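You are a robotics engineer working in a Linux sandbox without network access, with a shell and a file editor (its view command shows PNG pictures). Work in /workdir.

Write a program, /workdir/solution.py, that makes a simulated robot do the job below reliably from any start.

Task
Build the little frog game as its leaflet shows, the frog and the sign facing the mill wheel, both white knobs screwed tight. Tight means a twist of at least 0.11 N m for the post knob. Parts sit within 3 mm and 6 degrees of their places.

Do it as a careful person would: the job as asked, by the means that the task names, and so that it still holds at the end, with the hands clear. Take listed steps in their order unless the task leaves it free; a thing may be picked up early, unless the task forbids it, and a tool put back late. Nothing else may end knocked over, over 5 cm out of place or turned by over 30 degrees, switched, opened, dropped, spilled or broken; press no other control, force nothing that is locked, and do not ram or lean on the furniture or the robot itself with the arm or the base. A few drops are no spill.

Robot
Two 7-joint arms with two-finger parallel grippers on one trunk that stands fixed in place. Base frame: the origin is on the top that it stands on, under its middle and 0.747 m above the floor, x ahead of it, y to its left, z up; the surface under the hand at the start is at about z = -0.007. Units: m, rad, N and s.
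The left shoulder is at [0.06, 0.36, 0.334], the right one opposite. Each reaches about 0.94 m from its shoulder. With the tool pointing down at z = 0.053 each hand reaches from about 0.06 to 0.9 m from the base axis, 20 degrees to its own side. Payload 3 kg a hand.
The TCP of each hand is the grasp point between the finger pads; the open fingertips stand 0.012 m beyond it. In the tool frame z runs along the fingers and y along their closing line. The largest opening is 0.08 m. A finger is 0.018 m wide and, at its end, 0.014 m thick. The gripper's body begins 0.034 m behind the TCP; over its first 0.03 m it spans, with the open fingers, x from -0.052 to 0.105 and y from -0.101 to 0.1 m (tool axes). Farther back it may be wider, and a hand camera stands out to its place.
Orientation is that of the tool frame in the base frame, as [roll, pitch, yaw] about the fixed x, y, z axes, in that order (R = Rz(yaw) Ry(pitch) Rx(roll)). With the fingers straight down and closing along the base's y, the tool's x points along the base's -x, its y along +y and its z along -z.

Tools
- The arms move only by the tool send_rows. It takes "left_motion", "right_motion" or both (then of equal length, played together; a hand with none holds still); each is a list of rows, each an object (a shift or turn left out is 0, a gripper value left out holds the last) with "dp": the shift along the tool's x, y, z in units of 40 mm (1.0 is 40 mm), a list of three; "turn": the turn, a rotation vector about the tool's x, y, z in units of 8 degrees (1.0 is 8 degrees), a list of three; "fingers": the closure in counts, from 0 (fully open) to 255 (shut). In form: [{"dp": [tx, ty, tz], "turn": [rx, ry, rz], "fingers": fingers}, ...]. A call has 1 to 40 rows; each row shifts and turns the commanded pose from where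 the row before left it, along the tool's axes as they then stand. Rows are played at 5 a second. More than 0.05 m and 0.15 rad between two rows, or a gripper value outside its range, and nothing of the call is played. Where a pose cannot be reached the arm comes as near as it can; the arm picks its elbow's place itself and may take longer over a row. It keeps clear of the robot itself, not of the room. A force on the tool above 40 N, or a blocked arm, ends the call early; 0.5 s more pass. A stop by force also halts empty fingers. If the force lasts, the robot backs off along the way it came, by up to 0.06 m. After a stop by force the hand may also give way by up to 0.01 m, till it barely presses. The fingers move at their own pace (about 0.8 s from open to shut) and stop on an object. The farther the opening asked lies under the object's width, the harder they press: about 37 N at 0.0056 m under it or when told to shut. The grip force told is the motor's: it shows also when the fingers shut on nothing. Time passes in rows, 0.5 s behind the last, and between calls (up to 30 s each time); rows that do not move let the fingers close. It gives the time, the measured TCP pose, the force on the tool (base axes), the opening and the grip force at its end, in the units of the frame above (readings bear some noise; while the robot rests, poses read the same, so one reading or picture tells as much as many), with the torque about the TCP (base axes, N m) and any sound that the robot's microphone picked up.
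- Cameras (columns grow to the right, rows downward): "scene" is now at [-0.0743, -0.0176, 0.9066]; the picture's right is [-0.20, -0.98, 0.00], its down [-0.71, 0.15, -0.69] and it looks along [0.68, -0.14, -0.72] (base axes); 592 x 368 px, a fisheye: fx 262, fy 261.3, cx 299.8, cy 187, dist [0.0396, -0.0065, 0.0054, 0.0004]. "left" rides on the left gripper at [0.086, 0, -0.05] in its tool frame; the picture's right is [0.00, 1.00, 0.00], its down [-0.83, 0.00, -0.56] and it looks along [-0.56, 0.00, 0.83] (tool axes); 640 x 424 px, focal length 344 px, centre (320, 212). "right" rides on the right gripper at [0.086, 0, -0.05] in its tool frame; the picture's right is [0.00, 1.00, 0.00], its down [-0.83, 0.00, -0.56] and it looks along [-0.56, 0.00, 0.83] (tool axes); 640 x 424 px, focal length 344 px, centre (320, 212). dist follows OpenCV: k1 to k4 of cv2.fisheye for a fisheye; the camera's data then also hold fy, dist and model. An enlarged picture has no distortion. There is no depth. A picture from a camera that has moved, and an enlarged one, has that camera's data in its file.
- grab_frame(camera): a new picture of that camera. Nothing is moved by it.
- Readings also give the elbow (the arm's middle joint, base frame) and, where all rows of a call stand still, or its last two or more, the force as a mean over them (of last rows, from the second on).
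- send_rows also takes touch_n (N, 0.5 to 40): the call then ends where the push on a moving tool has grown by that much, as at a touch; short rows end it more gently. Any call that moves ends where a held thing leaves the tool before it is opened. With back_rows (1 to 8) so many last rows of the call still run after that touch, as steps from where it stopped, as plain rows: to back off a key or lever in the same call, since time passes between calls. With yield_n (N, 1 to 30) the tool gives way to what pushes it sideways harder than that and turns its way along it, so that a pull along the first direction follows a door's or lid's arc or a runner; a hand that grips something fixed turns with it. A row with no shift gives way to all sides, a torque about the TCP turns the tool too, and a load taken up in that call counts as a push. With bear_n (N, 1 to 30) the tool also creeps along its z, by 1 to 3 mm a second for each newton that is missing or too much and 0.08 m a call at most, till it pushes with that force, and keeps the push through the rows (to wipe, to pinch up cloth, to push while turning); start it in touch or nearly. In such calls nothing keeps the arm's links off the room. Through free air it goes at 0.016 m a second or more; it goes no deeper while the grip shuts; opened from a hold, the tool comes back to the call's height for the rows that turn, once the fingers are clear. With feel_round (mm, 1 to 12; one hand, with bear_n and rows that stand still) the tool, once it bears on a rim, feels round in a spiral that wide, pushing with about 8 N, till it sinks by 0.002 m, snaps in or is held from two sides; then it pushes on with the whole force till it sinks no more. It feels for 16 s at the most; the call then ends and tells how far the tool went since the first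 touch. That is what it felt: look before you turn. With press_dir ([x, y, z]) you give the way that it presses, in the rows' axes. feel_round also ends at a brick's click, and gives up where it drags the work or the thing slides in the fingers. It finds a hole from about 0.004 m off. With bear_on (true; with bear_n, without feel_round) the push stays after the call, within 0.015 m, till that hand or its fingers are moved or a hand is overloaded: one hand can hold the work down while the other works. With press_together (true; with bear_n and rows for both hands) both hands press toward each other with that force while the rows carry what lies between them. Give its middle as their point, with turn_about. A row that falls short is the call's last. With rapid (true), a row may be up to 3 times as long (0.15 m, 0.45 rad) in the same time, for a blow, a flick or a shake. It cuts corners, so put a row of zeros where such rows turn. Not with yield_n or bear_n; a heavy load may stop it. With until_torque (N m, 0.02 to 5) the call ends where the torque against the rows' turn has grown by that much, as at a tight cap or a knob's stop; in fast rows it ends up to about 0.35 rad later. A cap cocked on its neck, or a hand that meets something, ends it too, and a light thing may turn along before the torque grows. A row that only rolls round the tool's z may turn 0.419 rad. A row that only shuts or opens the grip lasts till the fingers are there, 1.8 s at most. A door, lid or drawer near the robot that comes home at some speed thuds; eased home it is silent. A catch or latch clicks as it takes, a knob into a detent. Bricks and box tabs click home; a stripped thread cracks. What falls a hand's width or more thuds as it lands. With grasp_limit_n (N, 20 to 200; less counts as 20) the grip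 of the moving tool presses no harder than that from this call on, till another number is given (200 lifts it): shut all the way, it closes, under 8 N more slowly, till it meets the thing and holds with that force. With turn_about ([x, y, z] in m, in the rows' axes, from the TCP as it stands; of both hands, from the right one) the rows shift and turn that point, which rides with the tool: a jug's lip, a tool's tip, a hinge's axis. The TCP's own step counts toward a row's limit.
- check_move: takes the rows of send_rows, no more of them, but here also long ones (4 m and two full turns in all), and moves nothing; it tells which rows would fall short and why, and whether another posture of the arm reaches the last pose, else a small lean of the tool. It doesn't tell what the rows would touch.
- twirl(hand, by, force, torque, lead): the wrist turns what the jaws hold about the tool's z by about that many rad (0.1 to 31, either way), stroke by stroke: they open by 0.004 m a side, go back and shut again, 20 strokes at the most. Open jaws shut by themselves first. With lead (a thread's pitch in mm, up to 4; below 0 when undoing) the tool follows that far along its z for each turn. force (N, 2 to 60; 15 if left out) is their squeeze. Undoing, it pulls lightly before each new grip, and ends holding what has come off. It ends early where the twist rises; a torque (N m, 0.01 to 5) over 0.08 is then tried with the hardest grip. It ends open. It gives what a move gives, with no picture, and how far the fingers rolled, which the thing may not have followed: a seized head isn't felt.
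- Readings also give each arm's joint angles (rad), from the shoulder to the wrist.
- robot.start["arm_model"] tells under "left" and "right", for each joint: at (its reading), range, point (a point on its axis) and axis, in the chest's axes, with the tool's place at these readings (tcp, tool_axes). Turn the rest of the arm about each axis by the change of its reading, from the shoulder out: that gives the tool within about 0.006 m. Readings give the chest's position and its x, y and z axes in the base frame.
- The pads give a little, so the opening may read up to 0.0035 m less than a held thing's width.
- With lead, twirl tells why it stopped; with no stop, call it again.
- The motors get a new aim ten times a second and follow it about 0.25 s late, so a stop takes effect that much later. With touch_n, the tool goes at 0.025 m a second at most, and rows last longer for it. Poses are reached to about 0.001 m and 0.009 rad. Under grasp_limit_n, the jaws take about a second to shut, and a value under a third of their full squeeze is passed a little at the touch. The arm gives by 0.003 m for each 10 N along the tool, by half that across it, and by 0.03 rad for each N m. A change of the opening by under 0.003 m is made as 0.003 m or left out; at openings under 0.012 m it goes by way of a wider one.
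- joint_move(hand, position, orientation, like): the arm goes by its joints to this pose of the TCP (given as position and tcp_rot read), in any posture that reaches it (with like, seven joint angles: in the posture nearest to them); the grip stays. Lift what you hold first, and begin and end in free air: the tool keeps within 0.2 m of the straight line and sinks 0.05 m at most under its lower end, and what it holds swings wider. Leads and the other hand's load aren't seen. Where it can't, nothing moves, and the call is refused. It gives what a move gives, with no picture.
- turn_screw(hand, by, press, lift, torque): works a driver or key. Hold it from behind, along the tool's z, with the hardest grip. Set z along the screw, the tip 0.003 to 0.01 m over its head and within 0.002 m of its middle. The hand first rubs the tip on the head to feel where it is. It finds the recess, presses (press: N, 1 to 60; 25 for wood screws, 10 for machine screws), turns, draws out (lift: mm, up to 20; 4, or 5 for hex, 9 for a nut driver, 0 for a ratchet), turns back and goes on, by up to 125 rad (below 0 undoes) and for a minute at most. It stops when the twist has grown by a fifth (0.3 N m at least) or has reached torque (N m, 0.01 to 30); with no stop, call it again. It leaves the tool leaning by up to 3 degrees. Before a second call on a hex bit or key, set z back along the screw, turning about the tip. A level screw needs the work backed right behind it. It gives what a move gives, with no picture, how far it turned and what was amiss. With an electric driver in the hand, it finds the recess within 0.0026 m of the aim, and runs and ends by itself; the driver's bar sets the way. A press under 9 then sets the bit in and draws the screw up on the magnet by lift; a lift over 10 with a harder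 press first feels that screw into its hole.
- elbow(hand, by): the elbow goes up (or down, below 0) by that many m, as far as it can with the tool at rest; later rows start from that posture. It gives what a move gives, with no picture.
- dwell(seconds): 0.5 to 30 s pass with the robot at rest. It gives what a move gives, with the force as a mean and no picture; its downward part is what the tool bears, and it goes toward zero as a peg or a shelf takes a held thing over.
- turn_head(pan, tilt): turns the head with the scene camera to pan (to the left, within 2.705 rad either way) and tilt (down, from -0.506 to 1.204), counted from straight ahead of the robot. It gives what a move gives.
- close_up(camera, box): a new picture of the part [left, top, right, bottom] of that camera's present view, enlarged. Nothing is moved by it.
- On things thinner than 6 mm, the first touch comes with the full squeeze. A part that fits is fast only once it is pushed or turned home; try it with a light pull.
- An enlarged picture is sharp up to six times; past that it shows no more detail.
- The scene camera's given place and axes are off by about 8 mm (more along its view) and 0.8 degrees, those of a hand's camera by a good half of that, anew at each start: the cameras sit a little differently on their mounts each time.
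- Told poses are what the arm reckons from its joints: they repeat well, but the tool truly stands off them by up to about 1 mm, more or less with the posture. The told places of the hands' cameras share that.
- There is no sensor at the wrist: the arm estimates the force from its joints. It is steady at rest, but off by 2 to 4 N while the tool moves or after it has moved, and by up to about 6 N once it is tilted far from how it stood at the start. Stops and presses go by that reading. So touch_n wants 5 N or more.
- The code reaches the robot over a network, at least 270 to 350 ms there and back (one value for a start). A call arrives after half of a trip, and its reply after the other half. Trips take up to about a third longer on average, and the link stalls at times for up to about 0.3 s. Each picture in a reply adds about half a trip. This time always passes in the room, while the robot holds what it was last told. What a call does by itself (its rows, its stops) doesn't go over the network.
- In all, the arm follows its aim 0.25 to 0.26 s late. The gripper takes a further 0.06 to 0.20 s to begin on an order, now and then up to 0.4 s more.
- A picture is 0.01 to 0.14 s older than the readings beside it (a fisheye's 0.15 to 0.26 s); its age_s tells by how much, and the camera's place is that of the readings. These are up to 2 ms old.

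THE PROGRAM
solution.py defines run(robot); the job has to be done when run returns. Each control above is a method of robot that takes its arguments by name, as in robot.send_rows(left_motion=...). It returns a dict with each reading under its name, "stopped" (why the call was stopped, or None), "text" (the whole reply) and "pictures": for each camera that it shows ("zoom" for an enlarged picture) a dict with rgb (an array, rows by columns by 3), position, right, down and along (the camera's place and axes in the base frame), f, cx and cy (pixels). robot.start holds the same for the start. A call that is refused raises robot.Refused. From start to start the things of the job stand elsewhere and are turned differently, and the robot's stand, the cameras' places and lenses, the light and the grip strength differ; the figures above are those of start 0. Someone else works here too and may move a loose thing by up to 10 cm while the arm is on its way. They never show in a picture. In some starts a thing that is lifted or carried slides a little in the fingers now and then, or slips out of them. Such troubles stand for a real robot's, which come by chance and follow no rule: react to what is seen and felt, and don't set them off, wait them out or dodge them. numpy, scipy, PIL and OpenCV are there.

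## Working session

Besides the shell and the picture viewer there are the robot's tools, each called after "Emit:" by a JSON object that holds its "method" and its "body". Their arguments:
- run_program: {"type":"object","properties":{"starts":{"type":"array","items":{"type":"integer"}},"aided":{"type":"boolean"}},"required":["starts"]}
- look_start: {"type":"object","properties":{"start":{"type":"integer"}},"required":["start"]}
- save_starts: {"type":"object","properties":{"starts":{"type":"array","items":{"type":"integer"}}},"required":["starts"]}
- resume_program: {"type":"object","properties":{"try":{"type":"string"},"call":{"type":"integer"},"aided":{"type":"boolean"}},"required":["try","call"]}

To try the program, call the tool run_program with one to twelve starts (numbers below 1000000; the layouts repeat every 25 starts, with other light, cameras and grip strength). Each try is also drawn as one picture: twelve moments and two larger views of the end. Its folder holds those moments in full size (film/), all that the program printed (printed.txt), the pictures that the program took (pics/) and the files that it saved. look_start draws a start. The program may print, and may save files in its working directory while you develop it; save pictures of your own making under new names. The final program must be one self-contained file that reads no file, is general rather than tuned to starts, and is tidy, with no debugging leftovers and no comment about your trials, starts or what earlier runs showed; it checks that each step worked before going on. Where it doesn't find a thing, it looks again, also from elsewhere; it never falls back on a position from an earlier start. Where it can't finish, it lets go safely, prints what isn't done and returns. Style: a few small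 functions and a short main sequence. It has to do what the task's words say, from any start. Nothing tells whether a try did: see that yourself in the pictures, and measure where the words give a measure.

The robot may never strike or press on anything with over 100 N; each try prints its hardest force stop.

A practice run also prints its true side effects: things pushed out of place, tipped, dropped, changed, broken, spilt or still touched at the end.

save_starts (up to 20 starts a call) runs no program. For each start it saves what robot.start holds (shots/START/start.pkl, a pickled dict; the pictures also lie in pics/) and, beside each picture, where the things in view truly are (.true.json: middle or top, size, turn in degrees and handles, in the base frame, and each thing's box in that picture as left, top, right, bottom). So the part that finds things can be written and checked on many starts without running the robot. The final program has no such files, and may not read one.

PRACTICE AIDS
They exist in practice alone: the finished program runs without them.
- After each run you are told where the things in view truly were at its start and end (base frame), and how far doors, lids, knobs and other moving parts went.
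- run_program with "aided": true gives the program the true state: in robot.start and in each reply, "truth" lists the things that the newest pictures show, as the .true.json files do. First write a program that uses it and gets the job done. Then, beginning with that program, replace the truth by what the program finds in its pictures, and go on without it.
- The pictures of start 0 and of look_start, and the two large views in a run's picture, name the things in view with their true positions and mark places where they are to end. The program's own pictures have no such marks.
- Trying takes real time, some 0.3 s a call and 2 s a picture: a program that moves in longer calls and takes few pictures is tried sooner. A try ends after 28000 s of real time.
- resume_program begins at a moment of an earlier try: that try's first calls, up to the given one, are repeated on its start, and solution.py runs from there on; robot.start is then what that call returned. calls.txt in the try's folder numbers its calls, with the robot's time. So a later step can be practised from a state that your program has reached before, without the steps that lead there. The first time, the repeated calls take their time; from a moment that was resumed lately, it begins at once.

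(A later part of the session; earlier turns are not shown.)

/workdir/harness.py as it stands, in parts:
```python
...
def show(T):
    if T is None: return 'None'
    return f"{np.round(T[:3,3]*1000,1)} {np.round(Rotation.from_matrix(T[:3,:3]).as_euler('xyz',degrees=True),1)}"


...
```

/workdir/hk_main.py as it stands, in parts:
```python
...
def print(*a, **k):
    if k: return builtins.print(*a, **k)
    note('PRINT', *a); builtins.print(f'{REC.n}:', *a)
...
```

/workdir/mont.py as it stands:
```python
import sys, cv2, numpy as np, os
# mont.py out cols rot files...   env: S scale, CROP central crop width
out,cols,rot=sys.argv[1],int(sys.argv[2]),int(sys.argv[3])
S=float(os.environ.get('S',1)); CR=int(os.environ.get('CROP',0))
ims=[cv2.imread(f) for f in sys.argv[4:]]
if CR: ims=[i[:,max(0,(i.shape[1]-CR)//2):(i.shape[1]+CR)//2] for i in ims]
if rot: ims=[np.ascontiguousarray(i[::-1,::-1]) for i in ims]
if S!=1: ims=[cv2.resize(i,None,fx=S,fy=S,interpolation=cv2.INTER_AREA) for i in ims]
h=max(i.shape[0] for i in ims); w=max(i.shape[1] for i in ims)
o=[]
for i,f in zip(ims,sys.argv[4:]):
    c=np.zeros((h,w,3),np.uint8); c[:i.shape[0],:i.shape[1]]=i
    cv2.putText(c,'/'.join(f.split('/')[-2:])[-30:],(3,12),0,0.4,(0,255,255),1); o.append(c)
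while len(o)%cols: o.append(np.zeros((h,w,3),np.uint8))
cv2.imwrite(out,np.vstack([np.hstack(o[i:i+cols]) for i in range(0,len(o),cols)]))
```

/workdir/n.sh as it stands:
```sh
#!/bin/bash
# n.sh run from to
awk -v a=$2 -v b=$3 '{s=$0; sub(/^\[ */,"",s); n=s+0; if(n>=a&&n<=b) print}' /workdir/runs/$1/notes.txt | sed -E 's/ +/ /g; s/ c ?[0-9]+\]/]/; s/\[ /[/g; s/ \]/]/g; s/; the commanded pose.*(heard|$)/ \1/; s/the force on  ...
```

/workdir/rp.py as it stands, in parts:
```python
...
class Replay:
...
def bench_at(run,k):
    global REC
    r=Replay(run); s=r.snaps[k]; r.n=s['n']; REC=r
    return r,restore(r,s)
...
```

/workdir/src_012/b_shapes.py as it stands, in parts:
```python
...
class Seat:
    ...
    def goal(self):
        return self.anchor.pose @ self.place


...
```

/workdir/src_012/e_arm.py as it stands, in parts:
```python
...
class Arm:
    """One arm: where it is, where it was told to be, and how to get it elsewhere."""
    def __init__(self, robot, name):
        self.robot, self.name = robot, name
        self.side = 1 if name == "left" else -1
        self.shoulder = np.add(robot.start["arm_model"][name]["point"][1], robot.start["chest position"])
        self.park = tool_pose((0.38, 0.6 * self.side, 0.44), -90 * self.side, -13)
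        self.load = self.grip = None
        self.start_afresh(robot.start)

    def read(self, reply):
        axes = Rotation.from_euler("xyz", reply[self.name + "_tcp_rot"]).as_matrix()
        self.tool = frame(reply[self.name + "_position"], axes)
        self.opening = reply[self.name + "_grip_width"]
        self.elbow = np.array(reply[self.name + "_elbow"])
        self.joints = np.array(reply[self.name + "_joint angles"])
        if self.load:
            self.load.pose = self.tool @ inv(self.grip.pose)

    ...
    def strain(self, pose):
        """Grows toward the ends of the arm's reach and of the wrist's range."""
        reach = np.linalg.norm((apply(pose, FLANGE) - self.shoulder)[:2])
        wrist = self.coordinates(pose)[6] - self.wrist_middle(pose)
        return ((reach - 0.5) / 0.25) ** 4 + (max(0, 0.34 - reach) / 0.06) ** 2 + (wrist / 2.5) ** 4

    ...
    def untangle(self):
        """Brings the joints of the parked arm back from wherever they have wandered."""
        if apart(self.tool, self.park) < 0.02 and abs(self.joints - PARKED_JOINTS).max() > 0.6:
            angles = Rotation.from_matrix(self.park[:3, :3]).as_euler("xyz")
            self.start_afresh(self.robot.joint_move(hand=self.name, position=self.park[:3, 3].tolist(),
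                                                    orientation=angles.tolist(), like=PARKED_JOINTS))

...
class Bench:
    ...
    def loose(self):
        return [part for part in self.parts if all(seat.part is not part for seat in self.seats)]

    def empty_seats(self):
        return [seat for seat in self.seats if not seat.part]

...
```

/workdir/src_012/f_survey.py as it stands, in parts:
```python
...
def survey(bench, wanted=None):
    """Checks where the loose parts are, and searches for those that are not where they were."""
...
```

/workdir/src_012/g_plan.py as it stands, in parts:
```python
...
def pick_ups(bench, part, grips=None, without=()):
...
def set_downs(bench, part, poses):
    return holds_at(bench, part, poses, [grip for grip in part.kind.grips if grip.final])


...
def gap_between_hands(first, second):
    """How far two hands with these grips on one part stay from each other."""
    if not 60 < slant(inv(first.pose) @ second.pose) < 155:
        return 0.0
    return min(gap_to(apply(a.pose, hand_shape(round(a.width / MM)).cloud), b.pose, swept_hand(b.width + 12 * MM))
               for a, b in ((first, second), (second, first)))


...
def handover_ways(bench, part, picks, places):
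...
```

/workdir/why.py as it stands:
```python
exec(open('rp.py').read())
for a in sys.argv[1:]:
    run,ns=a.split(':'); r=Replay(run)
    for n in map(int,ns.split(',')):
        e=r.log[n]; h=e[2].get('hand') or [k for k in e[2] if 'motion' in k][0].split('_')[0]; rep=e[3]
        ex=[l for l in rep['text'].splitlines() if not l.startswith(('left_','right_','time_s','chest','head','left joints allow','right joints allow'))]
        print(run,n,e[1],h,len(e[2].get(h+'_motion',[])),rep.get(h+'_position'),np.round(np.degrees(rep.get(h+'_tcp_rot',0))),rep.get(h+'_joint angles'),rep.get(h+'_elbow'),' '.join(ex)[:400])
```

```bash
cd /workdir && ./n.sh 012_start7 36 335 | grep -v "sits\|watch" | cut -c1-150; S=0.75 python mont.py v/a.png 1 0 runs/012_start11/d0046_l.jpg runs/012_start11/d0056_m.jpg runs/012_start7/d0060_m.jpg
```

```text
[36 58s] at case [322.4 100.4 -8.] [-0. 0. -87.2]
[36 58s] at sign [409.7 366.8 1.5] [0.4 -0.4 -91.4]
[36 58s] at side panel [349.3 368.5 1.1] [-0.2 0.6 88.6]
[36 58s] at side panel [289.4 369.9 1.4] [0.3 -0.4 -91.3]
[36 58s] at knob [350.2 -244.9 1.1] [-0.2 -0.7 -88.7]
[36 58s] at knob [313.9 -99.2 1.3] [-3.6 0.5 77.4]
[36 58s] at frog [429.9 -149.9 1.1] [1.1 0. 172.6]
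[36 58s] at sun [405.5 -224.3 1.3] [0.1 0.2 -92.4]
[36 58s] at mill wheel [337.4 -165.8 24.3] [-15.2 4.9 85.5]
[36 58s] at bridge [229.9 -249. -8.] [0. -0. -107.5]
[36 58s] at bridge [277.2 -108.5 1.9] [-2.7 0.1 87.1]
[36 58s] at leaflet [549.5 -175.8 -8.] [-0. -0. -90.9]
[36 58s] at leaflet [529.4 433.5 -8.] [-0. 0. -97.3]
[36 58s] at figure board [344.8 -165.8 -8.] [-0. -0. -92.8]
[36 58s] at panel rack [351.1 366.2 -8.] [0. -0. -91.3]
[36 58s] SNAP 0 frog
[44 58s] TAKE frog right cost 0.7 grip [0. 4. 27.] [180. 0. 90.] lean 1 open 55
[48 133s] look [429.9 -150. 0.8] [-0. 0. 172.8] ch [0. -0. -0.4] [-0.9 -0.1 0.3] 0.81
[50 136s] look [429.9 -150. 1.9] [-3.5 -0.6 173.4] ch [-0. -0.1 1.2] [-3.5 -0.6 0.6] 0.74
[53 145s] held 0.0367
[53 145s] GOAL [357.4 102.1 52.] [-0. 0. -87.2]
[60 155s] meas [-1.9 0.8 32.2] [0.5 -0.1 -0.3] ch [0. 0. 0.] [0. 0. 0.] 0.26 10 
[60 155s] PRINT Trouble: the frog cannot be made out in the fingers.
[62 164s] LAY
[64 170s] stop: row 20 (right hand): the force on the tool passed its limit at 57 N (the readings are from after the stop) 
[65 171s] stop: row 2 (right hand): TOUCH 
[71 181s] SNAP 1 frog
[80 181s] search frog 1 [0.36 -0.38] [356.7 -384.8 -4.1] [5.7 7.9 10.7] 0.48
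[80 181s] search frog 10 [0.36 -0.38] [361.4 -411.4 16.9] [81.2 -0.3 179.7] 0.74
[80 181s] search frog 169 [0.36 -0.38] [361.4 -411.4 16.9] [81.2 -0.4 179.7] 0.75
[81 181s] TAKE frog right cost 2.1 grip [0. 7. 24.] [90. 90. 0.] lean 9 open 55
[85 223s] look [361.3 -411.5 17.4] [82. 0. 179.4] ch [0.1 -0. -0.1] [0.8 -0.2 -0.4] 0.91
[87 225s] look [361.2 -411.2 17.5] [82.4 0.1 179.5] ch [0.1 0. 0.3] [0.5 0.1 -0.1] 0.88
[90 234s] held 0.0385
[90 234s] LAY
[93 238s] stop: row 8 (right hand): TOUCH 
[98 248s] SNAP 2 frog
[107 248s] search frog 1 [0.36 -0.38] [356.6 -382.7 -3.] [-0.4 6.9 10.1] 0.45
[107 248s] search frog 10 [0.36 -0.38] [360.4 -407.2 17.2] [81.2 -0.1 179.7] 0.75
[107 248s] search frog 169 [0.36 -0.38] [360.5 -407.3 17.1] [81.2 -0.1 179.8] 0.75
[108 248s] TAKE frog right cost 2.5 grip [0. 6.6 25.5] [180. 60. 90.] lean 21 open 55
[113 291s] look [360.3 -407. 17.5] [81.8 -0.3 179.3] ch [0.2 0.1 0.3] [0.6 -0.5 0.1] 0.83
[115 293s] look [360.6 -406.9 17.6] [82.1 0.5 179.6] ch [-0.3 0.1 0.1] [0.3 0.4 -0.7] 0.87
[118 302s] held 0.0384
[118 302s] LAY
[121 307s] stop: row 7 (right hand): TOUCH 
[125 315s] SNAP 3 frog
[134 315s] search frog 1 [0.36 -0.38] [357.8 -362.7 -3.2] [6.2 0.6 3.] 0.46
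[134 315s] search frog 10 [0.36 -0.38] [359.8 -390.1 16.7] [80.7 -0.1 179.7] 0.79
[135 315s] TAKE frog right cost 2.3 grip [0. 7. 24.] [90. 90. 0.] lean 9 open 55
[139 345s] look [359.7 -390.3 17.4] [81.8 0.1 179.5] ch [0.1 0.1 -0.2] [1.1 -0.2 -0.3] 0.88
[141 348s] look [359.6 -390.4 17.4] [82.1 -0. 179.3] ch [0.1 -0. -0.1] [0.3 -0.2 0.1] 0.87
[144 356s] held 0.0389
[144 356s] LAY
[147 361s] stop: row 7 (right hand): TOUCH 
[152 371s] SNAP 4 frog
[161 371s] search frog 1 [0.36 -0.38] [357.5 -380.1 -4.2] [6.3 0.1 5.9] 0.45
[161 371s] search frog 10 [0.36 -0.38] [360.3 -407.5 16.7] [81. -0.2 -179.5] 0.78
[162 371s] TAKE frog right cost 2.8 grip [0. 7. 24.] [90. -90. 0.] lean 9 open 55
[167 403s] look [360.3 -407.1 17.5] [81. -0.4 179.8] ch [0. 0. 0.4] [-0. -0.8 0.2] 0.85
[169 405s] look [359.8 -406.6 17.8] [82. -1.3 179.2] ch [0.5 0.3 0.6] [1. -0.8 0.7] 0.8
[172 414s] held 0.0385
[172 414s] LAY
[175 421s] stop: row 7 (right hand): TOUCH 
[179 430s] SNAP 5 frog
[188 430s] search frog 1 [0.36 -0.38] [362.6 -379.5 -3.] [-0.5 -3.8 79.8] 0.45
[188 430s] search frog 10 [0.36 -0.38] [387.7 -380.3 17.8] [82.7 -0.5 -89.] 0.8
[205 430s] TAKE frog right cost 1.2 grip [0. 7. 24.] [90. -90. 0.] lean 7 open 55
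[210 466s] look [386.8 -380. 17.3] [79.8 0.2 -89.2] ch [-0.3 -0.5 0.9] [-2.9 -0.1 -0.7] 0.89
[212 469s] look [386.6 -379.8 17.2] [79.9 0. -89.1] ch [-0.2 -0.1 0.1] [0.1 0.1 0.2] 0.88
[215 478s] held 0.0385
[215 478s] LAY
[218 482s] stop: row 7 (right hand): TOUCH 
[222 491s] SNAP 6 frog
[231 491s] search frog 1 [0.36 -0.38] [358.3 -385.8 0.8] [3. 1.8 90.5] 0.47
[231 491s] search frog 10 [0.36 -0.38] [386. -381. 17.8] [82.3 -0.5 -89.7] 0.84
[248 491s] TAKE frog right cost 2.1 grip [0. 7. 24.] [90. 90. 0.] lean 8 open 55
[252 526s] look [386.5 -381. 17.5] [82.1 -0.3 -89.9] ch [0.1 -0. -0.4] [-0.2 -0.1 -0.2] 0.92
[254 528s] look [386.5 -380.7 17.4] [81.9 -0.1 -89.8] ch [-0.3 -0.1 -0.1] [-0.2 0.2 -0.2] 0.91
[257 537s] held 0.0385
[257 537s] LAY
[260 544s] stop: row 7 (right hand): TOUCH 
[265 553s] SNAP 7 frog
[274 553s] search frog 1 [0.36 -0.38] [360. -379.3 -2.9] [9.2 -6.1 -0.1] 0.45
[274 553s] search frog 10 [0.36 -0.38] [360.3 -407.8 16.7] [80.8 -0.1 179.9] 0.76
[275 553s] TAKE frog right cost 2.9 grip [0. 6.6 22.5] [0. 60. -90.] lean 39 open 55
[279 582s] look [360.4 -408. 17.4] [81.8 0. 179.3] ch [-0. 0.1 -0.2] [1.1 -0.6 -0.2] 0.92
[281 584s] look [360.4 -407.9 17.4] [81.7 -0. 179.4] ch [-0. -0. 0.1] [-0.2 0.1 0.1] 0.92
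[284 592s] stop: row 8 (right hand): the held thing left the tool 
[284 592s] PRINT Trouble: the frog slipped from the fingers.
[288 599s] SNAP 8 frog
[297 599s] search frog 1 [0.36 -0.38] [351.8 -439.6 -6.2] [-0.1 -0.9 161.1] 0.72
[297 599s] search frog 10 [0.36 -0.38] [351.5 -440.7 -6.1] [2. -1.1 161.1] 0.78
[298 599s] TAKE frog right cost 1.2 grip [-0.8 -2. 27.9] [180. -15. 0.] lean 16 open 69
[302 626s] look [353. -441.3 -8.] [-0. 0. 161.] ch [-1.6 0.1 -1.2] [-2. 1.1 -0.2] 0.85
[304 628s] look [352.3 -440.8 -8.] [-0. 0. 161.1] ch [0.8 -0.3 0.] [0. -0. 0.1] 0.72
[307 637s] held 0.0529
[307 637s] GOAL [357.4 102.1 52.] [-0. 0. -87.3]
[315 651s] meas [1.1 -0.7 24.7] [0.2 -0.7 0.6] ch [1.1 0.4 -0.9] [0.2 -0.6 0.3] 0.76 1 
[319 654s] meas [0.4 -0.4 9.] [-0.4 0.2 0.1] ch [0.4 0.1 -0.1] [-0. 0. 0.1] 0.76 1 
[321 659s] lower 1.5 True at [0.2 -0.2 1.3] [-0.1 0. 0.1] F [-0.8, -0.4, -1.2]
[324 659s] meas [-0.2 0. 2.3] [0.7 -0.3 0.9] ch [-0.4 0.2 1.] [0.9 -0.3 0.8] 0.65 10 
[325 664s] lower -2.0 True at [-0. 0.4 0.6] [0.5 -0.4 0.1] F [-1.3, -2.5, 5.2]
[335 683s] SNAP 9 mill wheel
```

View /workdir/v/a.png

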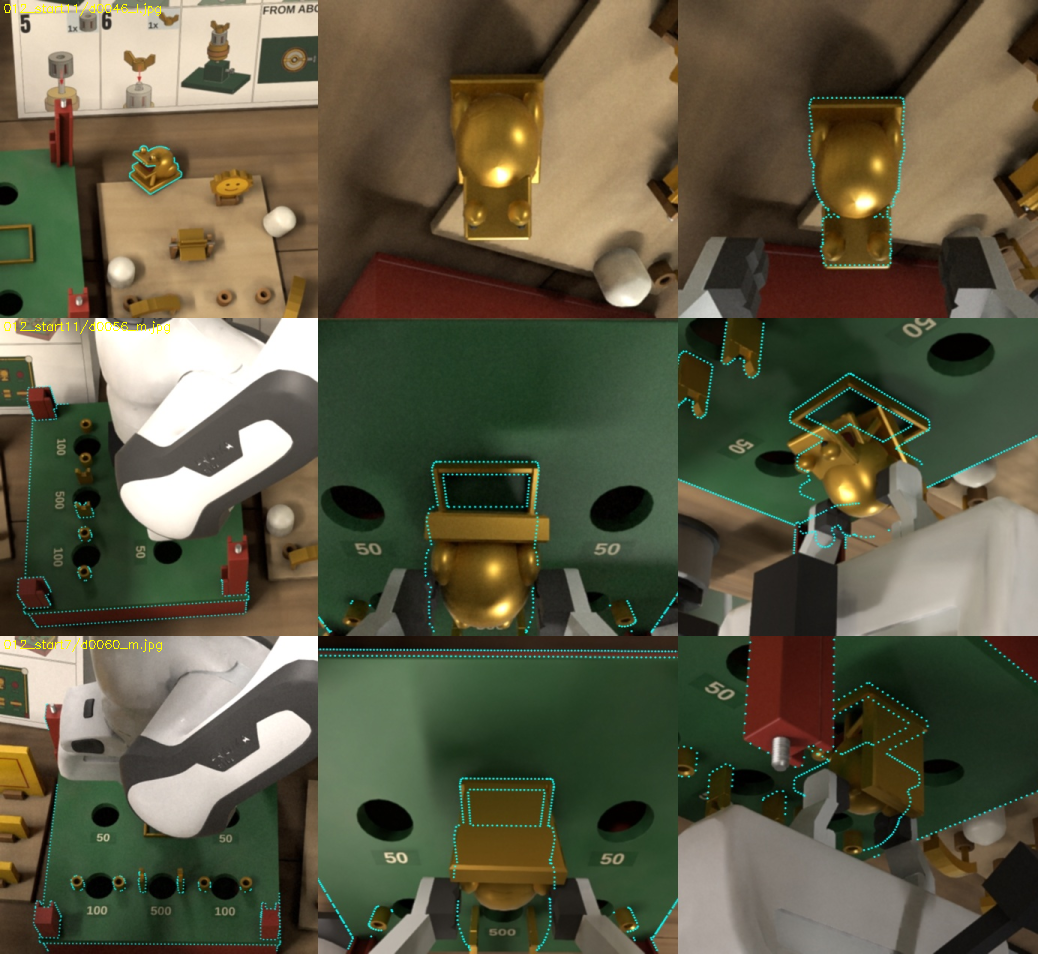

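```bash
cd /workdir && python why.py 012_start7:62,63,64,65 012_start5:184,259,260,481; ./n.sh 012_start8 168 311 | grep -v "sits\|watch\|look" | cut -c1-150;  ./n.sh 012_start5 166 300 | grep -v "sits\|watch\|look" | cut -c1-150
```

```text
012_start7 62 elbow left 0 [0.3806, 0.6, 0.4404] [180.  13.  90.] [-0.37, -0.429, -0.298, 2.196, 0.063, 1.494, -2.213] [-0.0052, 0.3611, 0.654] left hand out of reach, approached as far as the arm can: row 1
012_start7 63 check_move right 3 None 0.0 None None every row is in reach
012_start7 64 send_rows right 20 [0.3615, -0.3874, 0.0481] [-180.    0.  -90.] [-0.035, 0.129, 0.002, 2.986, 0.206, 0.023, -1.803] [0.183, -0.3639, 0.6371] stops so far: 1, the hardest at 57 N stopped in row 20 (right hand): the force on the tool passed its limit at 57 N (the readings are from after the stop); the commanded pose is now the measured one
012_start7 65 send_rows right 11 [0.3615, -0.3875, 0.0478] [-180.    0.  -90.] [-0.038, 0.131, 0.003, 2.985, 0.206, 0.024, -1.805] [0.183, -0.3641, 0.636] stops so far: 1, the hardest at 57 N stopped in row 2 (right hand): the force on the tool changed by as much as was asked; the commanded pose now lies on the row's line, as far along as the tool got
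012_start5 184 send_rows right 13 [0.2958, -0.192, 0.0585] [-178.   -6. -114.] [-0.26, 0.086, 0.738, 2.96, -0.686, 0.223, -0.005] [0.1588, -0.3289, 0.6439] stops so far: 1 stopped in row 4 (right hand): the arm was blocked (arm near the robot's body); the commanded pose is now the measured one
012_start5 259 send_rows left 3 [0.2338, -0.1739, 0.1359] [178. -15.  58.] [0.792, 0.461, 0.543, 2.03, -0.56, 0.956, -0.452] [0.1728, 0.1852, 0.586] left hand out of reach, approached as far as the arm can: row 2 (row 2: the arm would meet the other arm; short by 0.02 m and 0.0 rad) stops so far: 1
012_start5 260 elbow left 0 [0.2339, -0.1739, 0.1359] [178. -15.  58.] [0.792, 0.461, 0.543, 2.03, -0.56, 0.956, -0.452] [0.1728, 0.1852, 0.586] left hand out of reach, approached as far as the arm can: row 1 stops so far: 1
012_start5 481 send_rows right 8 [0.3544, -0.3791, 0.0652] [179. -11. -96.] [-0.874, 0.051, 0.712, 2.936, -0.908, 0.284, -0.731] [0.151, -0.3862, 0.6471] stops so far: 2 stopped in row 6 (right hand): the arm was blocked (arm near the robot's body); the commanded pose is now the measured one
[168 327s] SNAP 3 bridge
[182 327s] TAKE bridge left cost 4.2 grip [0. -11. 36.3] [90. 0. 180.] lean 4 open 20
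[192 367s] held 0.009
[192 367s] LAY
[195 371s] stop: row 2 (left hand): TOUCH 
[202 387s] SNAP 4 bridge
[209 387s] search bridge 2 [0.26 -0.16] [237.1 -160.3 -1.4] [-89.1 0.1 -91.9] 0.78
[210 387s] TAKE bridge left cost 5.6 grip [23. -8. 12.] [-90. -90. 0.] lean 1 open 13
[220 418s] held 0.0046
[220 418s] LAY
[223 425s] stop: row 6 (left hand): TOUCH 
[228 438s] SNAP 5 bridge
[235 438s] search bridge 2 [0.26 -0.16] [260.9 -182.1 -1.9] [-89.4 0.3 -0.6] 0.8
[236 438s] TAKE bridge left cost 5.4 grip [-14.3 -9.7 32.7] [-90.6 -30.6 0.] lean 0 open 30
[246 471s] held 0.0089
[246 471s] LAY
[249 476s] stop: row 6 (left hand): TOUCH 
[254 489s] SNAP 6 bridge
[261 489s] search bridge 2 [0.26 -0.16] [274.9 -171.2 -2.1] [-88.5 0.6 45.9] 0.8
[262 489s] TAKE bridge right cost 3.2 grip [2.8 -10.6 36.3] [90. 0. -165.] lean 16 open 20
[272 523s] held 0.0091
[272 523s] LAY
[275 534s] stop: row 7 (right hand): TOUCH 
[281 551s] SNAP 7 bridge
[288 551s] search bridge 2 [0.34 -0.38] [324.9 -391.1 -1.5] [-90.1 0. -58.7] 0.76
[288 551s] search bridge 8 [0.34 -0.38] [324.9 -391.1 -1.8] [-89. 0.4 -58.6] 0.76
[293 551s] TAKE bridge right cost 4.7 grip [2.8 -10.6 36.3] [-90. 0. 15.] lean 15 open 20
[302 589s] held 0.0091
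[302 589s] LAY
[305 595s] stop: row 7 (right hand): TOUCH 
[311 607s] SNAP 8 bridge
[166 334s] SNAP 3 bridge
[172 334s] TAKE bridge right cost 4.5 grip [0. -6.8 30.3] [-180. 75. -90.] lean 5 open 72
[182 369s] held 0.0554
[182 369s] LAY
[184 372s] stop: row 4 (right hand): the arm was blocked (arm near the robot's body) 
[185 374s] stop: row 10 (right hand): TOUCH 
[189 384s] SNAP 4 bridge
[196 384s] search bridge 2 [0.29 -0.2] [277.9 -220.7 11.6] [-94.1 -22.5 -8.2] 0.82
[197 384s] TAKE bridge right cost 4.0 grip [5.5 -9.5 36.3] [-90. 0. 30.] lean 8 open 20
[207 427s] held 0.0094
[207 427s] LAY
[210 438s] stop: row 7 (right hand): TOUCH 
[216 455s] SNAP 5 bridge
[223 455s] search bridge 2 [0.34 -0.38] [314.6 -384.2 -1.3] [-89.7 -0.8 -87.] 0.69
[223 455s] search bridge 8 [0.34 -0.38] [314.6 -384.2 -1.2] [-89.8 -0.8 -87.2] 0.71
[223 455s] search bridge 46 [0.34 -0.38] [314.6 -384.5 -0.8] [-90.3 1. -86.6] 0.71
[226 455s] TAKE bridge left cost 4.9 grip [-2.8 -10.6 36.3] [90. 0. 165.] lean 16 open 20
[236 510s] held 0.0094
[236 510s] LAY
[239 516s] stop: row 7 (left hand): TOUCH 
[244 529s] SNAP 6 bridge
[251 529s] search bridge 2 [0.24 -0.14] [223.3 -129.2 -2.1] [-88.3 0.3 -122.6] 0.75
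[251 529s] search bridge 8 [0.24 -0.14] [223.1 -129.6 -1.9] [-88.4 0.3 -122.9] 0.79
[252 529s] TAKE bridge left cost 4.0 grip [2.8 -10.6 36.3] [90. 0. -165.] lean 15 open 16
[260 561s] PRINT Trouble: the left hand was stopped on its way.
[273 571s] SNAP 7 bridge
[279 571s] TAKE bridge right cost 4.7 grip [-2.8 -10.6 36.3] [-90. 0. -15.] lean 15 open 16
[289 608s] held 0.0094
[289 608s] LAY
[292 617s] stop: row 16 (right hand): TOUCH 
[296 627s] SNAP 8 bridge
```

```bash
cd /workdir && cat t3.py; cat > e1.py <<'E'
exec(open('rp.py').read())
Arm.can_reach=lambda self,*p: all(self.strain(q)<6 for q in p)
for run,ks in (('012_start8',(4,5,6,7)),('012_start5',(5,6))):
  for k in ks:
    r,b=bench_at(run,k); seat=b.empty_seats()[0]
    survey(b,seat.kind)
    part=[p for p in b.loose() if p.kind is seat.kind][0]
    places=set_downs(b,part,[seat.goal@t for t in seat.kind.twins]); picks=pick_ups(b,part)
    print(run,k,show(part.pose),len(picks),len(places))
    for p in picks[:6]: print('   ',p.arm.name,show(p.grip.pose),round(p.grip.width*1000),round(p.cost,1),round(max(gap_between_hands(p.grip,q.grip) for q in places)*1000))
    print('  hand',len(handover_ways(b,part,picks,places)))
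E
OMP_NUM_THREADS=1 python e1.py; diff src_011/b_shapes.py src/b_shapes.py; grep -h "TAKE bridge" runs/011_start*/notes.txt
```

```text
exec(open('rp.py').read())
Arm.can_reach=lambda self,*p: max(map(self.strain,p))<6
def ln(h): return 180-slant(h.tool)
def desc(w): return f"{total_cost(w):.1f}"+''.join(h.arm.name[0] for h in w[::2])+' '+'/'.join(f"{ln(h):.0f}" for h in w)+''.join(f" x{h.grip.pose[0,3]*1e3:.0f}" for h in w[::2] if abs(h.grip.pose[0,3])>0.008)
for s in map(int,sys.argv[1:]):
    b=restore(None,pickle.load(open(f'v/snap{s}.pkl','rb')))
    for k,seat in enumerate(b.seats):
        kind=seat.kind; part=next(p for p in b.loose() if p.kind is kind)
        downs={0:[Y,-Y],6:[Y]}.get(k,[])
        if downs: places=set_downs(b,part,[seat.goal@t for t in kind.twins])
        for d in downs:
            t0=time.time(); ps=free_places(b,part,next(attitudes([d],400)),b.arms.values()); o=[]
            for p in ps[::max(1,len(ps)//3)][:3]:
                part.pose=p; _,way=choose(b,[part],places); o.append(desc(way) if way else 'NO')
            print(s,kind.name,np.round(d,1),len(ps),np.round(part.middle[:2],2),' | '.join(o),round(time.time()-t0),flush=True)
        part.pose,seat.part=seat.goal,part
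012_start8 4 [ 237.1 -160.3   -1.6] [-89.1   0.1 -91.9] 4 168
    left [23. -8. 12.] [-90. -90.   0.] 6 3.6 3
    left [23. -8. 12.] [-90.  90.   0.] 6 3.9 6
    right [23. -8. 12.] [-90.  90.   0.] 6 6.6 6
    right [23. -8. 12.] [-90. -90.   0.] 6 6.6 3
  hand 0
012_start8 5 [ 260.9 -182.1   -1.3] [-89.4   0.3  -0.6] 4 168
    left [-23.  -8.  12.] [-90.  90.   0.] 6 4.6 6
    left [-23.  -8.  12.] [-90. -90.   0.] 6 5.3 3
    right [-23.  -8.  12.] [-90.  90.   0.] 6 5.9 6
    right [-23.  -8.  12.] [-90. -90.   0.] 6 10.3 3
  hand 0
012_start8 6 [ 274.9 -171.2   -1.6] [-88.5   0.6  45.9] 22 168
    left [  0.  -11.   36.3] [-90.   0.   0.] 9 1.3 -3
    left [ -2.8 -10.6  36.3] [-90.   0. -15.] 9 2.0 0
    right [  2.8 -10.6  36.3] [  90.    0. -165.] 9 2.2 0
    right [  0.  -11.   36.3] [ 90.   0. 180.] 9 2.6 -3
    left [  0.  -11.   36.3] [ 90.   0. 180.] 9 2.9 -3
    left [ 0.  -7.  36.3] [-90.   0.   0.] 9 3.0 -2
  hand 0
012_start8 7 [ 324.9 -391.1   -1.1] [-90.1   0.  -58.7] 44 168
    right [  2.8 -10.6  36.3] [-90.   0.  15.] 9 2.3 0
    right [  0.  -11.   36.3] [-90.   0.   0.] 9 2.4 -3
    right [  2.8 -10.6  36.3] [  90.    0. -165.] 9 2.5 0
    right [  0.  -11.   36.3] [ 90.   0. 180.] 9 2.5 -3
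    left [ -2.8 -10.6  36.3] [ 90.   0. 165.] 9 2.8 0
    left [  0.  -11.   36.3] [ 90.   0. 180.] 9 3.1 -3
  hand 302
012_start5 5 [ 314.6 -384.2   -1.1] [-89.7  -0.8 -87. ] 48 144
    right [  0.  -11.   36.3] [-90.   0.   0.] 9 2.5 -3
    right [  2.8 -10.6  36.3] [-90.   0.  15.] 9 2.6 0
    left [ -2.8 -10.6  36.3] [ 90.   0. 165.] 9 2.8 0
    right [  0.  -11.   36.3] [ 90.   0. 180.] 9 3.1 -3
    right [ -2.8 -10.6  36.3] [-90.   0. -15.] 9 3.2 0
    left [  0.  -11.   36.3] [ 90.   0. 180.] 9 3.2 -3
  hand 302
012_start5 6 [ 223.1 -129.6   -1.9] [ -88.4    0.3 -122.9] 16 144
    left [  2.8 -10.6  36.3] [  90.    0. -165.] 9 2.1 0
    right [ -2.8 -10.6  36.3] [-90.   0. -15.] 9 2.2 0
    right [ -2.8 -10.6  36.3] [ 90.   0. 165.] 9 3.3 0
    right [  0.  -11.   36.3] [-90.   0.   0.] 9 3.3 -3
    left [  2.8 -10.6  36.3] [-90.   0.  15.] 9 4.2 0
    right [  0.  -11.   36.3] [ 90.   0. 180.] 9 4.4 -3
  hand 0
140c140
<     "mill wheel", wheel_shape(), entry=7.5 * MM, rigid=(1, 0, 0),
---
>     "mill wheel", wheel_shape(), entry=9.5 * MM, rigid=(1, 0, 0),
164c164,165
<     + all_round(grips((23, 0, 88), Y, -Z, 10, LEANS, 2) + grips((0, 0, 108), X, Y, 22, (0,), 0, (8,), False), BOTH_WAYS),
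---
>     + all_round(grips((23, 0, 88), Y, -Z, 10, LEANS, 2)
>                 + grips((0, 0, 104), X, Y, 22, (-45, -30), 0, (8, 10), aside=6), BOTH_WAYS),
222c223
<     return [on_deck(FROG, 0, 35), on_deck(WHEEL, 0, -55, 24.5),
---
>     return [on_deck(FROG, 0, 35), on_deck(WHEEL, 0, -55, 22.4),
[ 127  253s c  74] TAKE bridge left cost 0.7 grip [ 0.  0. 38.] [180.   0.   0.] lean 1 open 30
[ 170  324s c  88] TAKE bridge left cost 2.2 grip [  2.8 -10.6  36.3] [-90.   0.  15.] lean 8 open 25
[ 196  380s c  95] TAKE bridge right cost 2.8 grip [  0.  -11.2  27.8] [ 0. 60. 90.] lean 30 open 63
[ 206  412s c  95] TAKE bridge left cost 2.5 grip [ 0.  0. 41.] [180.   0. 180.] lean 60 open 26
[ 161  303s c 108] TAKE bridge right cost 1.7 grip [ 1.5  0.  37.6] [180. -30. 180.] lean 30 open 30
[ 206  386s c 118] TAKE bridge right cost 0.7 grip [ 0.  0. 38.] [180.   0. 180.] lean 1 open 30
[ 249  456s c 143] TAKE bridge left cost 2.3 grip [  2.8 -10.6  36.3] [  90.    0. -165.] lean 16 open 25
[ 288  529s c 196] TAKE bridge left cost 2.8 grip [  2.8 -10.6  36.3] [  90.    0. -165.] lean 16 open 25
[ 311  583s c 220] TAKE bridge left cost 3.4 grip [  2.8 -10.6  36.3] [-90.   0.  15.] lean 16 open 25
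[ 350  662s c 274] TAKE bridge left cost 3.8 grip [  2.8 -10.6  36.3] [  90.    0. -165.] lean 16 open 25
[ 389  743s c 326] TAKE bridge right cost 3.0 grip [ -6.2 -14.8  34.9] [-97.5 -21.3  25.5] lean 25 open 29
[ 418  812s c 351] TAKE bridge right cost 2.7 grip [  0.  -11.2  27.8] [ 0. 60. 90.] lean 26 open 63
[ 430  878s c 352] TAKE bridge left cost 2.7 grip [ 0.  0. 41.] [180.   0. 180.] lean 60 open 26
[ 135  272s c  86] TAKE bridge left cost 0.7 grip [ 0.  0. 38.] [180.   0.   0.] lean 1 open 30
[ 178  345s c  90] TAKE bridge left cost 1.0 grip [ 0.  0. 38.] [180.   0. 180.] lean 0 open 30
[ 199  371s c  95] TAKE bridge left cost 1.3 grip [17.  0. 36.] [180.   0. 180.] lean 1 open 30<sys>:0: UserWarning: Gimbal lock detected. Setting third angle to zero since it is not possible to uniquely determine all angles.
```

```bash
cd /workdir && ls runs/012_start8/film | head -20; S=0.62 python mont.py v/a.png 2 0 $(ls runs/012_start8/film/* | tail -2) $(ls runs/012_start10/film/* | tail -2)
```

```text
00_0s.png
01_41s.png
02_65s.png
03_143s.png
04_182s.png
05_252s.png
06_314s.png
07_441s.png
08_549s.png
09_760s.png
10_893s.png
11_1009s.png
```

View /workdir/v/a.png

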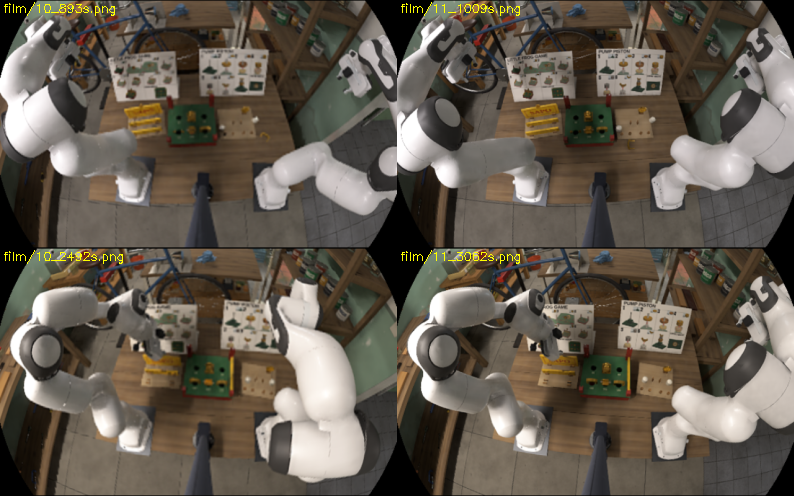

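```bash
cd /workdir && cat > e1.py <<'E'
exec(open('rp.py').read())
r=Replay('012_start10')
k=0
for n,e in r.log.items():
    if 172<n<232 and e[1] in('send_rows','elbow','joint_move') and ('left_motion' in e[2] or e[2].get('hand')=='left'):
        rep=e[3]; h='left'
        if isinstance(rep,str): print(n,rep); continue
        ex=[l for l in rep['text'].splitlines() if not l.startswith(('left_','right_','time_s','chest','head','left joints allow','right joints allow'))]
        print(n,e[1][:5],len(e[2].get(h+'_motion',[])),np.round(rep[h+'_position'],3),np.round(np.degrees(rep[h+'_tcp_rot'])),np.round(rep[h+'_joint angles'],2),' '.join(ex).replace('left hand out of reach, approached as far as the arm can','OOR')[:110])
        k+=1
        if k>24: break
print(r.start['arm_model']['left'])
print(r.start['arm_model']['right'])
print([l for l in r.log[180][3]['text'].splitlines() if 'allow' in l])
E
python e1.py
```

```text
{'at': [0.36739, 0.47874, 0.12427, 1.5797, -0.0644, 1.08769, 0.50772], 'range': [[-2.86234, 2.86234], [-1.72788, 1.72788], [-2.86234, 2.86234], [0.10472, 3.03687], [-2.86234, 2.86234], [-0.57596, 3.12414], [-3.64774, 2.07694]], 'point': [[0.06, 0.36, 0.0], [0.06, 0.36, 0.0], [0.1959, 0.3077, 0.2805], [0.26, 0.2721, 0.2428], [0.5931, 0.0927, 0.1371], [0.5931, 0.0927, 0.1371], [0.6699, 0.05, 0.0301]], 'axis': [[0.0, 0.0, -1.0], [0.3593, 0.9332, 0.0], [-0.4299, 0.1655, -0.8876], [0.4591, 0.8865, -0.0571], [-0.7735, 0.4306, 0.465], [0.4863, 0.8738, -0.0001], [0.0005, -0.0002, 1.0]], 'slides': [False, False, False, False, False, False, False], 'tcp': [0.6699, 0.05, -0.0699], 'tool_axes': [[-1.0, 0.0001, 0.0005], [0.0001, 1.0, 0.0002], [-0.0005, 0.0002, -1.0]]}
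{'at': [-0.36233, -0.41713, 0.00052, 2.51327, -0.00105, 1.04441, -0.36146], 'range': [[-2.86234, 2.86234], [-1.72788, 1.72788], [-2.86234, 2.86234], [0.10472, 3.03687], [-2.86234, 2.86234], [-0.57596, 3.12414], [-3.64774, 2.07694]], 'point': [[0.06, -0.36, 0.0], [0.06, -0.36, 0.0], [-0.0597, -0.3146, 0.2889], [0.0108, -0.3413, 0.3224], [0.3602, -0.4736, 0.2011], [0.3602, -0.4736, 0.2011], [0.4426, -0.5049, 0.0942]], 'axis': [[0.0, 0.0, 1.0], [0.3544, 0.9351, 0.0], [-0.3789, 0.1436, 0.9142], [0.354, 0.9352, -0.0002], [0.8091, -0.3064, -0.5015], [0.3535, 0.9354, -0.0012], [0.0005, -0.0014, -1.0]], 'slides': [False, False, False, False, False, False, False], 'tcp': [0.4426, -0.505, -0.0058], 'tool_axes': [[-1.0, -0.0002, -0.0005], [-0.0002, 1.0, -0.0014], [0.0005, -0.0014, -1.0]]}
[]
```

```bash
cd /workdir && ./n.sh 012_start10 172 290 | grep -v "meas\|look"; sed -i 's/172<n<232/232<n<292/; /^print/d; s/k>24/k>30/' e1.py; python e1.py
```

```text
[172 331s] SNAP 3 bridge
[248 331s] TAKE bridge left cost 2.7 grip [15.5 0. 35.6] [180. 30. 180.] lean 19 open 30
[258 380s] held 0.014
[258 380s] GOAL [287.7 58.9 50.5] [-0. -0. -91.6]
[263 395s] watch right [468. -44.2 269.8] [-179.8 28.1 -29.9]
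[272 403s] lower 7.5 True at [-0. -0.3 6.9] [0. 0.3 -0.1] F [-2.2, 0.2, -0.3]
[276 406s] stop: row 5 (left hand): TOUCH 
[276 406s] lower -2.0 False at [-0.5 -0.5 0.7] [0. 0.1 -0.1] F [-0.6, -0.7, 0.9]
[281 410s] sits bridge [-0.3 -0.7 0.3] [-0.4 -0. -0.3] 0.96 1 
[288 425s] PRINT Trouble: the left hand was stopped on its way.
[289 427s] SNAP 4 side panel
249 send_ 1 [0.38 0.6  0.44] [180.  13.  90.] [-0.69 -0.41 -0.03  2.2   0.16  1.51 -2.31] 
251 send_ 32 [ 0.26 -0.36  0.13] [178.  19. -32.] [ 0.9   1.22  0.78  0.84 -0.47  1.48 -2.27] 
252 elbow 0 [ 0.26 -0.36  0.13] [178.  19. -31.] [ 1.03  1.13  0.44  0.85 -0.15  1.43 -2.37] OOR: row 1
254 send_ 5 [ 0.24 -0.35  0.07] [179.  19. -31.] [ 0.92  1.22  0.67  0.96 -0.4   1.34 -2.26] 
256 send_ 13 [ 0.23 -0.34  0.03] [179.  19. -30.] [ 0.92  1.25  0.66  1.01 -0.41  1.27 -2.25] 
257 send_ 1 [ 0.23 -0.34  0.03] [179.  20. -30.] [ 0.92  1.26  0.66  1.   -0.41  1.28 -2.25] 
258 send_ 10 [ 0.23 -0.35  0.08] [180.  20. -30.] [ 0.74  1.4   1.13  1.   -0.86  1.46 -2.08] 
259 send_ 27 [0.29 0.04 0.12] [180.  30.  88.] [-1.05  1.35  1.3   2.78 -1.84  0.76  0.18] 
260 elbow 0 [0.29 0.04 0.12] [180.  30.  88.] [-0.72  0.62  1.14  2.71 -1.78  0.05  0.48] 
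267 send_ 3 [0.29 0.04 0.1 ] [180.  30.  88.] [-0.7   0.7   1.11  2.69 -1.87  0.12  0.52] 
271 send_ 1 [0.29 0.04 0.1 ] [180.  30.  88.] [-0.7   0.7   1.11  2.68 -1.88  0.12  0.53] 
272 send_ 4 [0.29 0.04 0.1 ] [180.  30.  88.] [-0.69  0.74  1.09  2.68 -1.92  0.14  0.55] 
276 send_ 5 [0.29 0.04 0.09] [180.  30.  88.] [-0.69  0.78  1.08  2.66 -1.97  0.17  0.57] stopped in row 5 (left hand): the force on the tool changed by as much as was asked; the commanded pose now li
277 send_ 1 [0.29 0.04 0.09] [180.  30.  88.] [-0.69  0.78  1.08  2.66 -1.97  0.17  0.57] 
278 send_ 5 [0.29 0.07 0.14] [180.  30.  88.] [-0.61  0.31  1.03  2.66 -2.1  -0.26  0.91] 
283 send_ 20 [0.31 0.2  0.21] [-180.   26.   89.] [-1.71  0.3   1.94  2.6  -2.85 -0.57  1.54] OOR: row 6 (row 6: joint 5, 6 at its end (1 is at the shoulder); short by 0.019 m and 0.017 rad)
284 elbow 0 [0.31 0.2  0.21] [-180.   26.   89.] [-1.71  0.3   1.94  2.6  -2.85 -0.57  1.54] OOR: row 1
285 send_ 16 [0.31 0.21 0.21] [-180.   26.   89.] [-1.72  0.31  1.94  2.6  -2.86 -0.58  1.54] OOR: row 2 (row 2: joint 5, 6 at its end (1 is at the shoulder); short by 0.031 m and 0.017 rad)
286 elbow 0 [0.31 0.21 0.21] [180.  26.  89.] [-1.73  0.31  1.96  2.61 -2.86 -0.57  1.55] OOR: row 1
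287 send_ 16 [0.31 0.21 0.21] [180.  26.  89.] [-1.74  0.32  1.96  2.61 -2.87 -0.57  1.55] OOR: row 2 (row 2: joint 5, 6 at its end (1 is at the shoulder); short by 0.031 m and 0.017 rad)
288 elbow 0 [0.31 0.21 0.21] [180.  26.  89.] [-1.74  0.31  1.96  2.61 -2.87 -0.57  1.55] OOR: row 1
289 send_ 1 [0.31 0.21 0.21] [180.  26.  89.] [-1.74  0.31  1.96  2.61 -2.87 -0.57  1.55] 
```

```bash
cd /workdir && ./n.sh 012_start7 675 776 | grep -v "sits [fbs]"; python why.py 012_start7:746,747,748,749,750,751 2>&1 | cut -c1-330; S=0.7 python mont.py v/a.png 1 0 runs/012_start7/d0699_s.jpg runs/012_start7/d0708_s.jpg
```

```text
[675 1272s] SNAP 17 knob
[679 1272s] TAKE knob left cost 0.9 grip [0. 0. 24.] [180. 0. 150.] lean 5 open 48
[684 1304s] look [352.3 -243.8 2.7] [0. 0. -88.7] ch [-1.4 1.2 1.4] [-4.1 2.9 -0.] 0.92
[686 1307s] look [352.1 -243.8 2.2] [0. 0. -88.6] ch [0. -0.3 -0.6] [-0. 0. 0.] 0.91
[689 1314s] stop: row 5 (left hand): the held thing left the tool 
[689 1314s] PRINT Trouble: the knob slipped from the fingers.
[699 1324s] sits mill wheel [1.4 -4.3 1.] [45.7 0.2 -3.1] 0.44 3 LOST
[702 1334s] watch left [406.7 177.7 301.9] [-179.8 15.1 29.8]
[705 1341s] watch right [408. 13.8 303.3] [-178.5 16. -31.5]
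[708 1341s] sits mill wheel [1.2 -3.1 0.7] [46.4 3.3 2.4] 0.59 3 LOST
[708 1341s] PRINT The mill wheel is no longer in its seat.
[729 1353s] SNAP 18 mill wheel
[734 1353s] search knob 1 [0.35 -0.24] [350.4 -246. 1.3] [-1.6 -0.9 -127.4] 0.84
[736 1353s] search mill wheel 1 [0.26 0.1] [262.1 96.4 72.7] [44.8 15. -97.1] 0.71
[736 1353s] search mill wheel 5 [0.26 0.1] [262. 98.1 71.7] [-44.2 22.5 -100.8] 0.88
[743 1353s] TAKE mill wheel right cost 4.3 grip [-0.8 -17.9 0.] [-90. -0. -15.] lean 44 open 19
[751 1398s] PRINT Trouble: the right hand was stopped on its way.
[775 1403s] SNAP 19 mill wheel
012_start7 746 send_rows right 25 [0.2954, -0.3059, 0.3261] [-163.    8. -100.] [-0.627, -1.724, 0.66, 3.035, 0.904, 1.583, -1.906] [-0.1711, -0.13, 0.3501] right hand out of reach, approached as far as the arm can: row 11 (row 11: joint 2, 4 at its end (1 is at the shoulder); short by 0.016 m and 0.017 rad) stops so far: 1, the
012_start7 747 elbow right 0 [0.2954, -0.3049, 0.3266] [-163.    8. -100.] [-0.627, -1.723, 0.658, 3.035, 0.906, 1.585, -1.906] [-0.1711, -0.13, 0.351] right hand out of reach, approached as far as the arm can: row 1 stops so far: 1, the hardest at 57 N
012_start7 748 send_rows right 16 [0.2953, -0.3013, 0.3263] [-163.    8. -100.] [-0.616, -1.73, 0.667, 3.033, 0.911, 1.588, -1.894] [-0.173, -0.1319, 0.348] right hand out of reach, approached as far as the arm can: row 2 (row 2: joint 2, 4 at its end (1 is at the shoulder); short by 0.029 m and 0.035 rad) stops so far: 1, the h
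012_start7 749 elbow right 0 [0.2953, -0.3013, 0.3262] [-163.    8. -100.] [-0.616, -1.73, 0.667, 3.033, 0.911, 1.588, -1.894] [-0.173, -0.1319, 0.348] right hand out of reach, approached as far as the arm can: row 1 stops so far: 1, the hardest at 57 N
012_start7 750 send_rows right 16 [0.2952, -0.2971, 0.3262] [-163.    8. -100.] [-0.59, -1.724, 0.674, 3.032, 0.906, 1.576, -1.864] [-0.1792, -0.138, 0.3491] right hand out of reach, approached as far as the arm can: row 2 (row 2: joint 2, 4 at its end (1 is at the shoulder); short by 0.029 m and 0.035 rad) stops so far: 1, the 
012_start7 751 elbow right 0 [0.2952, -0.2971, 0.3261] [-163.    8. -100.] [-0.59, -1.724, 0.674, 3.032, 0.906, 1.576, -1.864] [-0.1792, -0.138, 0.3491] right hand out of reach, approached as far as the arm can: row 1 stops so far: 1, the hardest at 57 N
```

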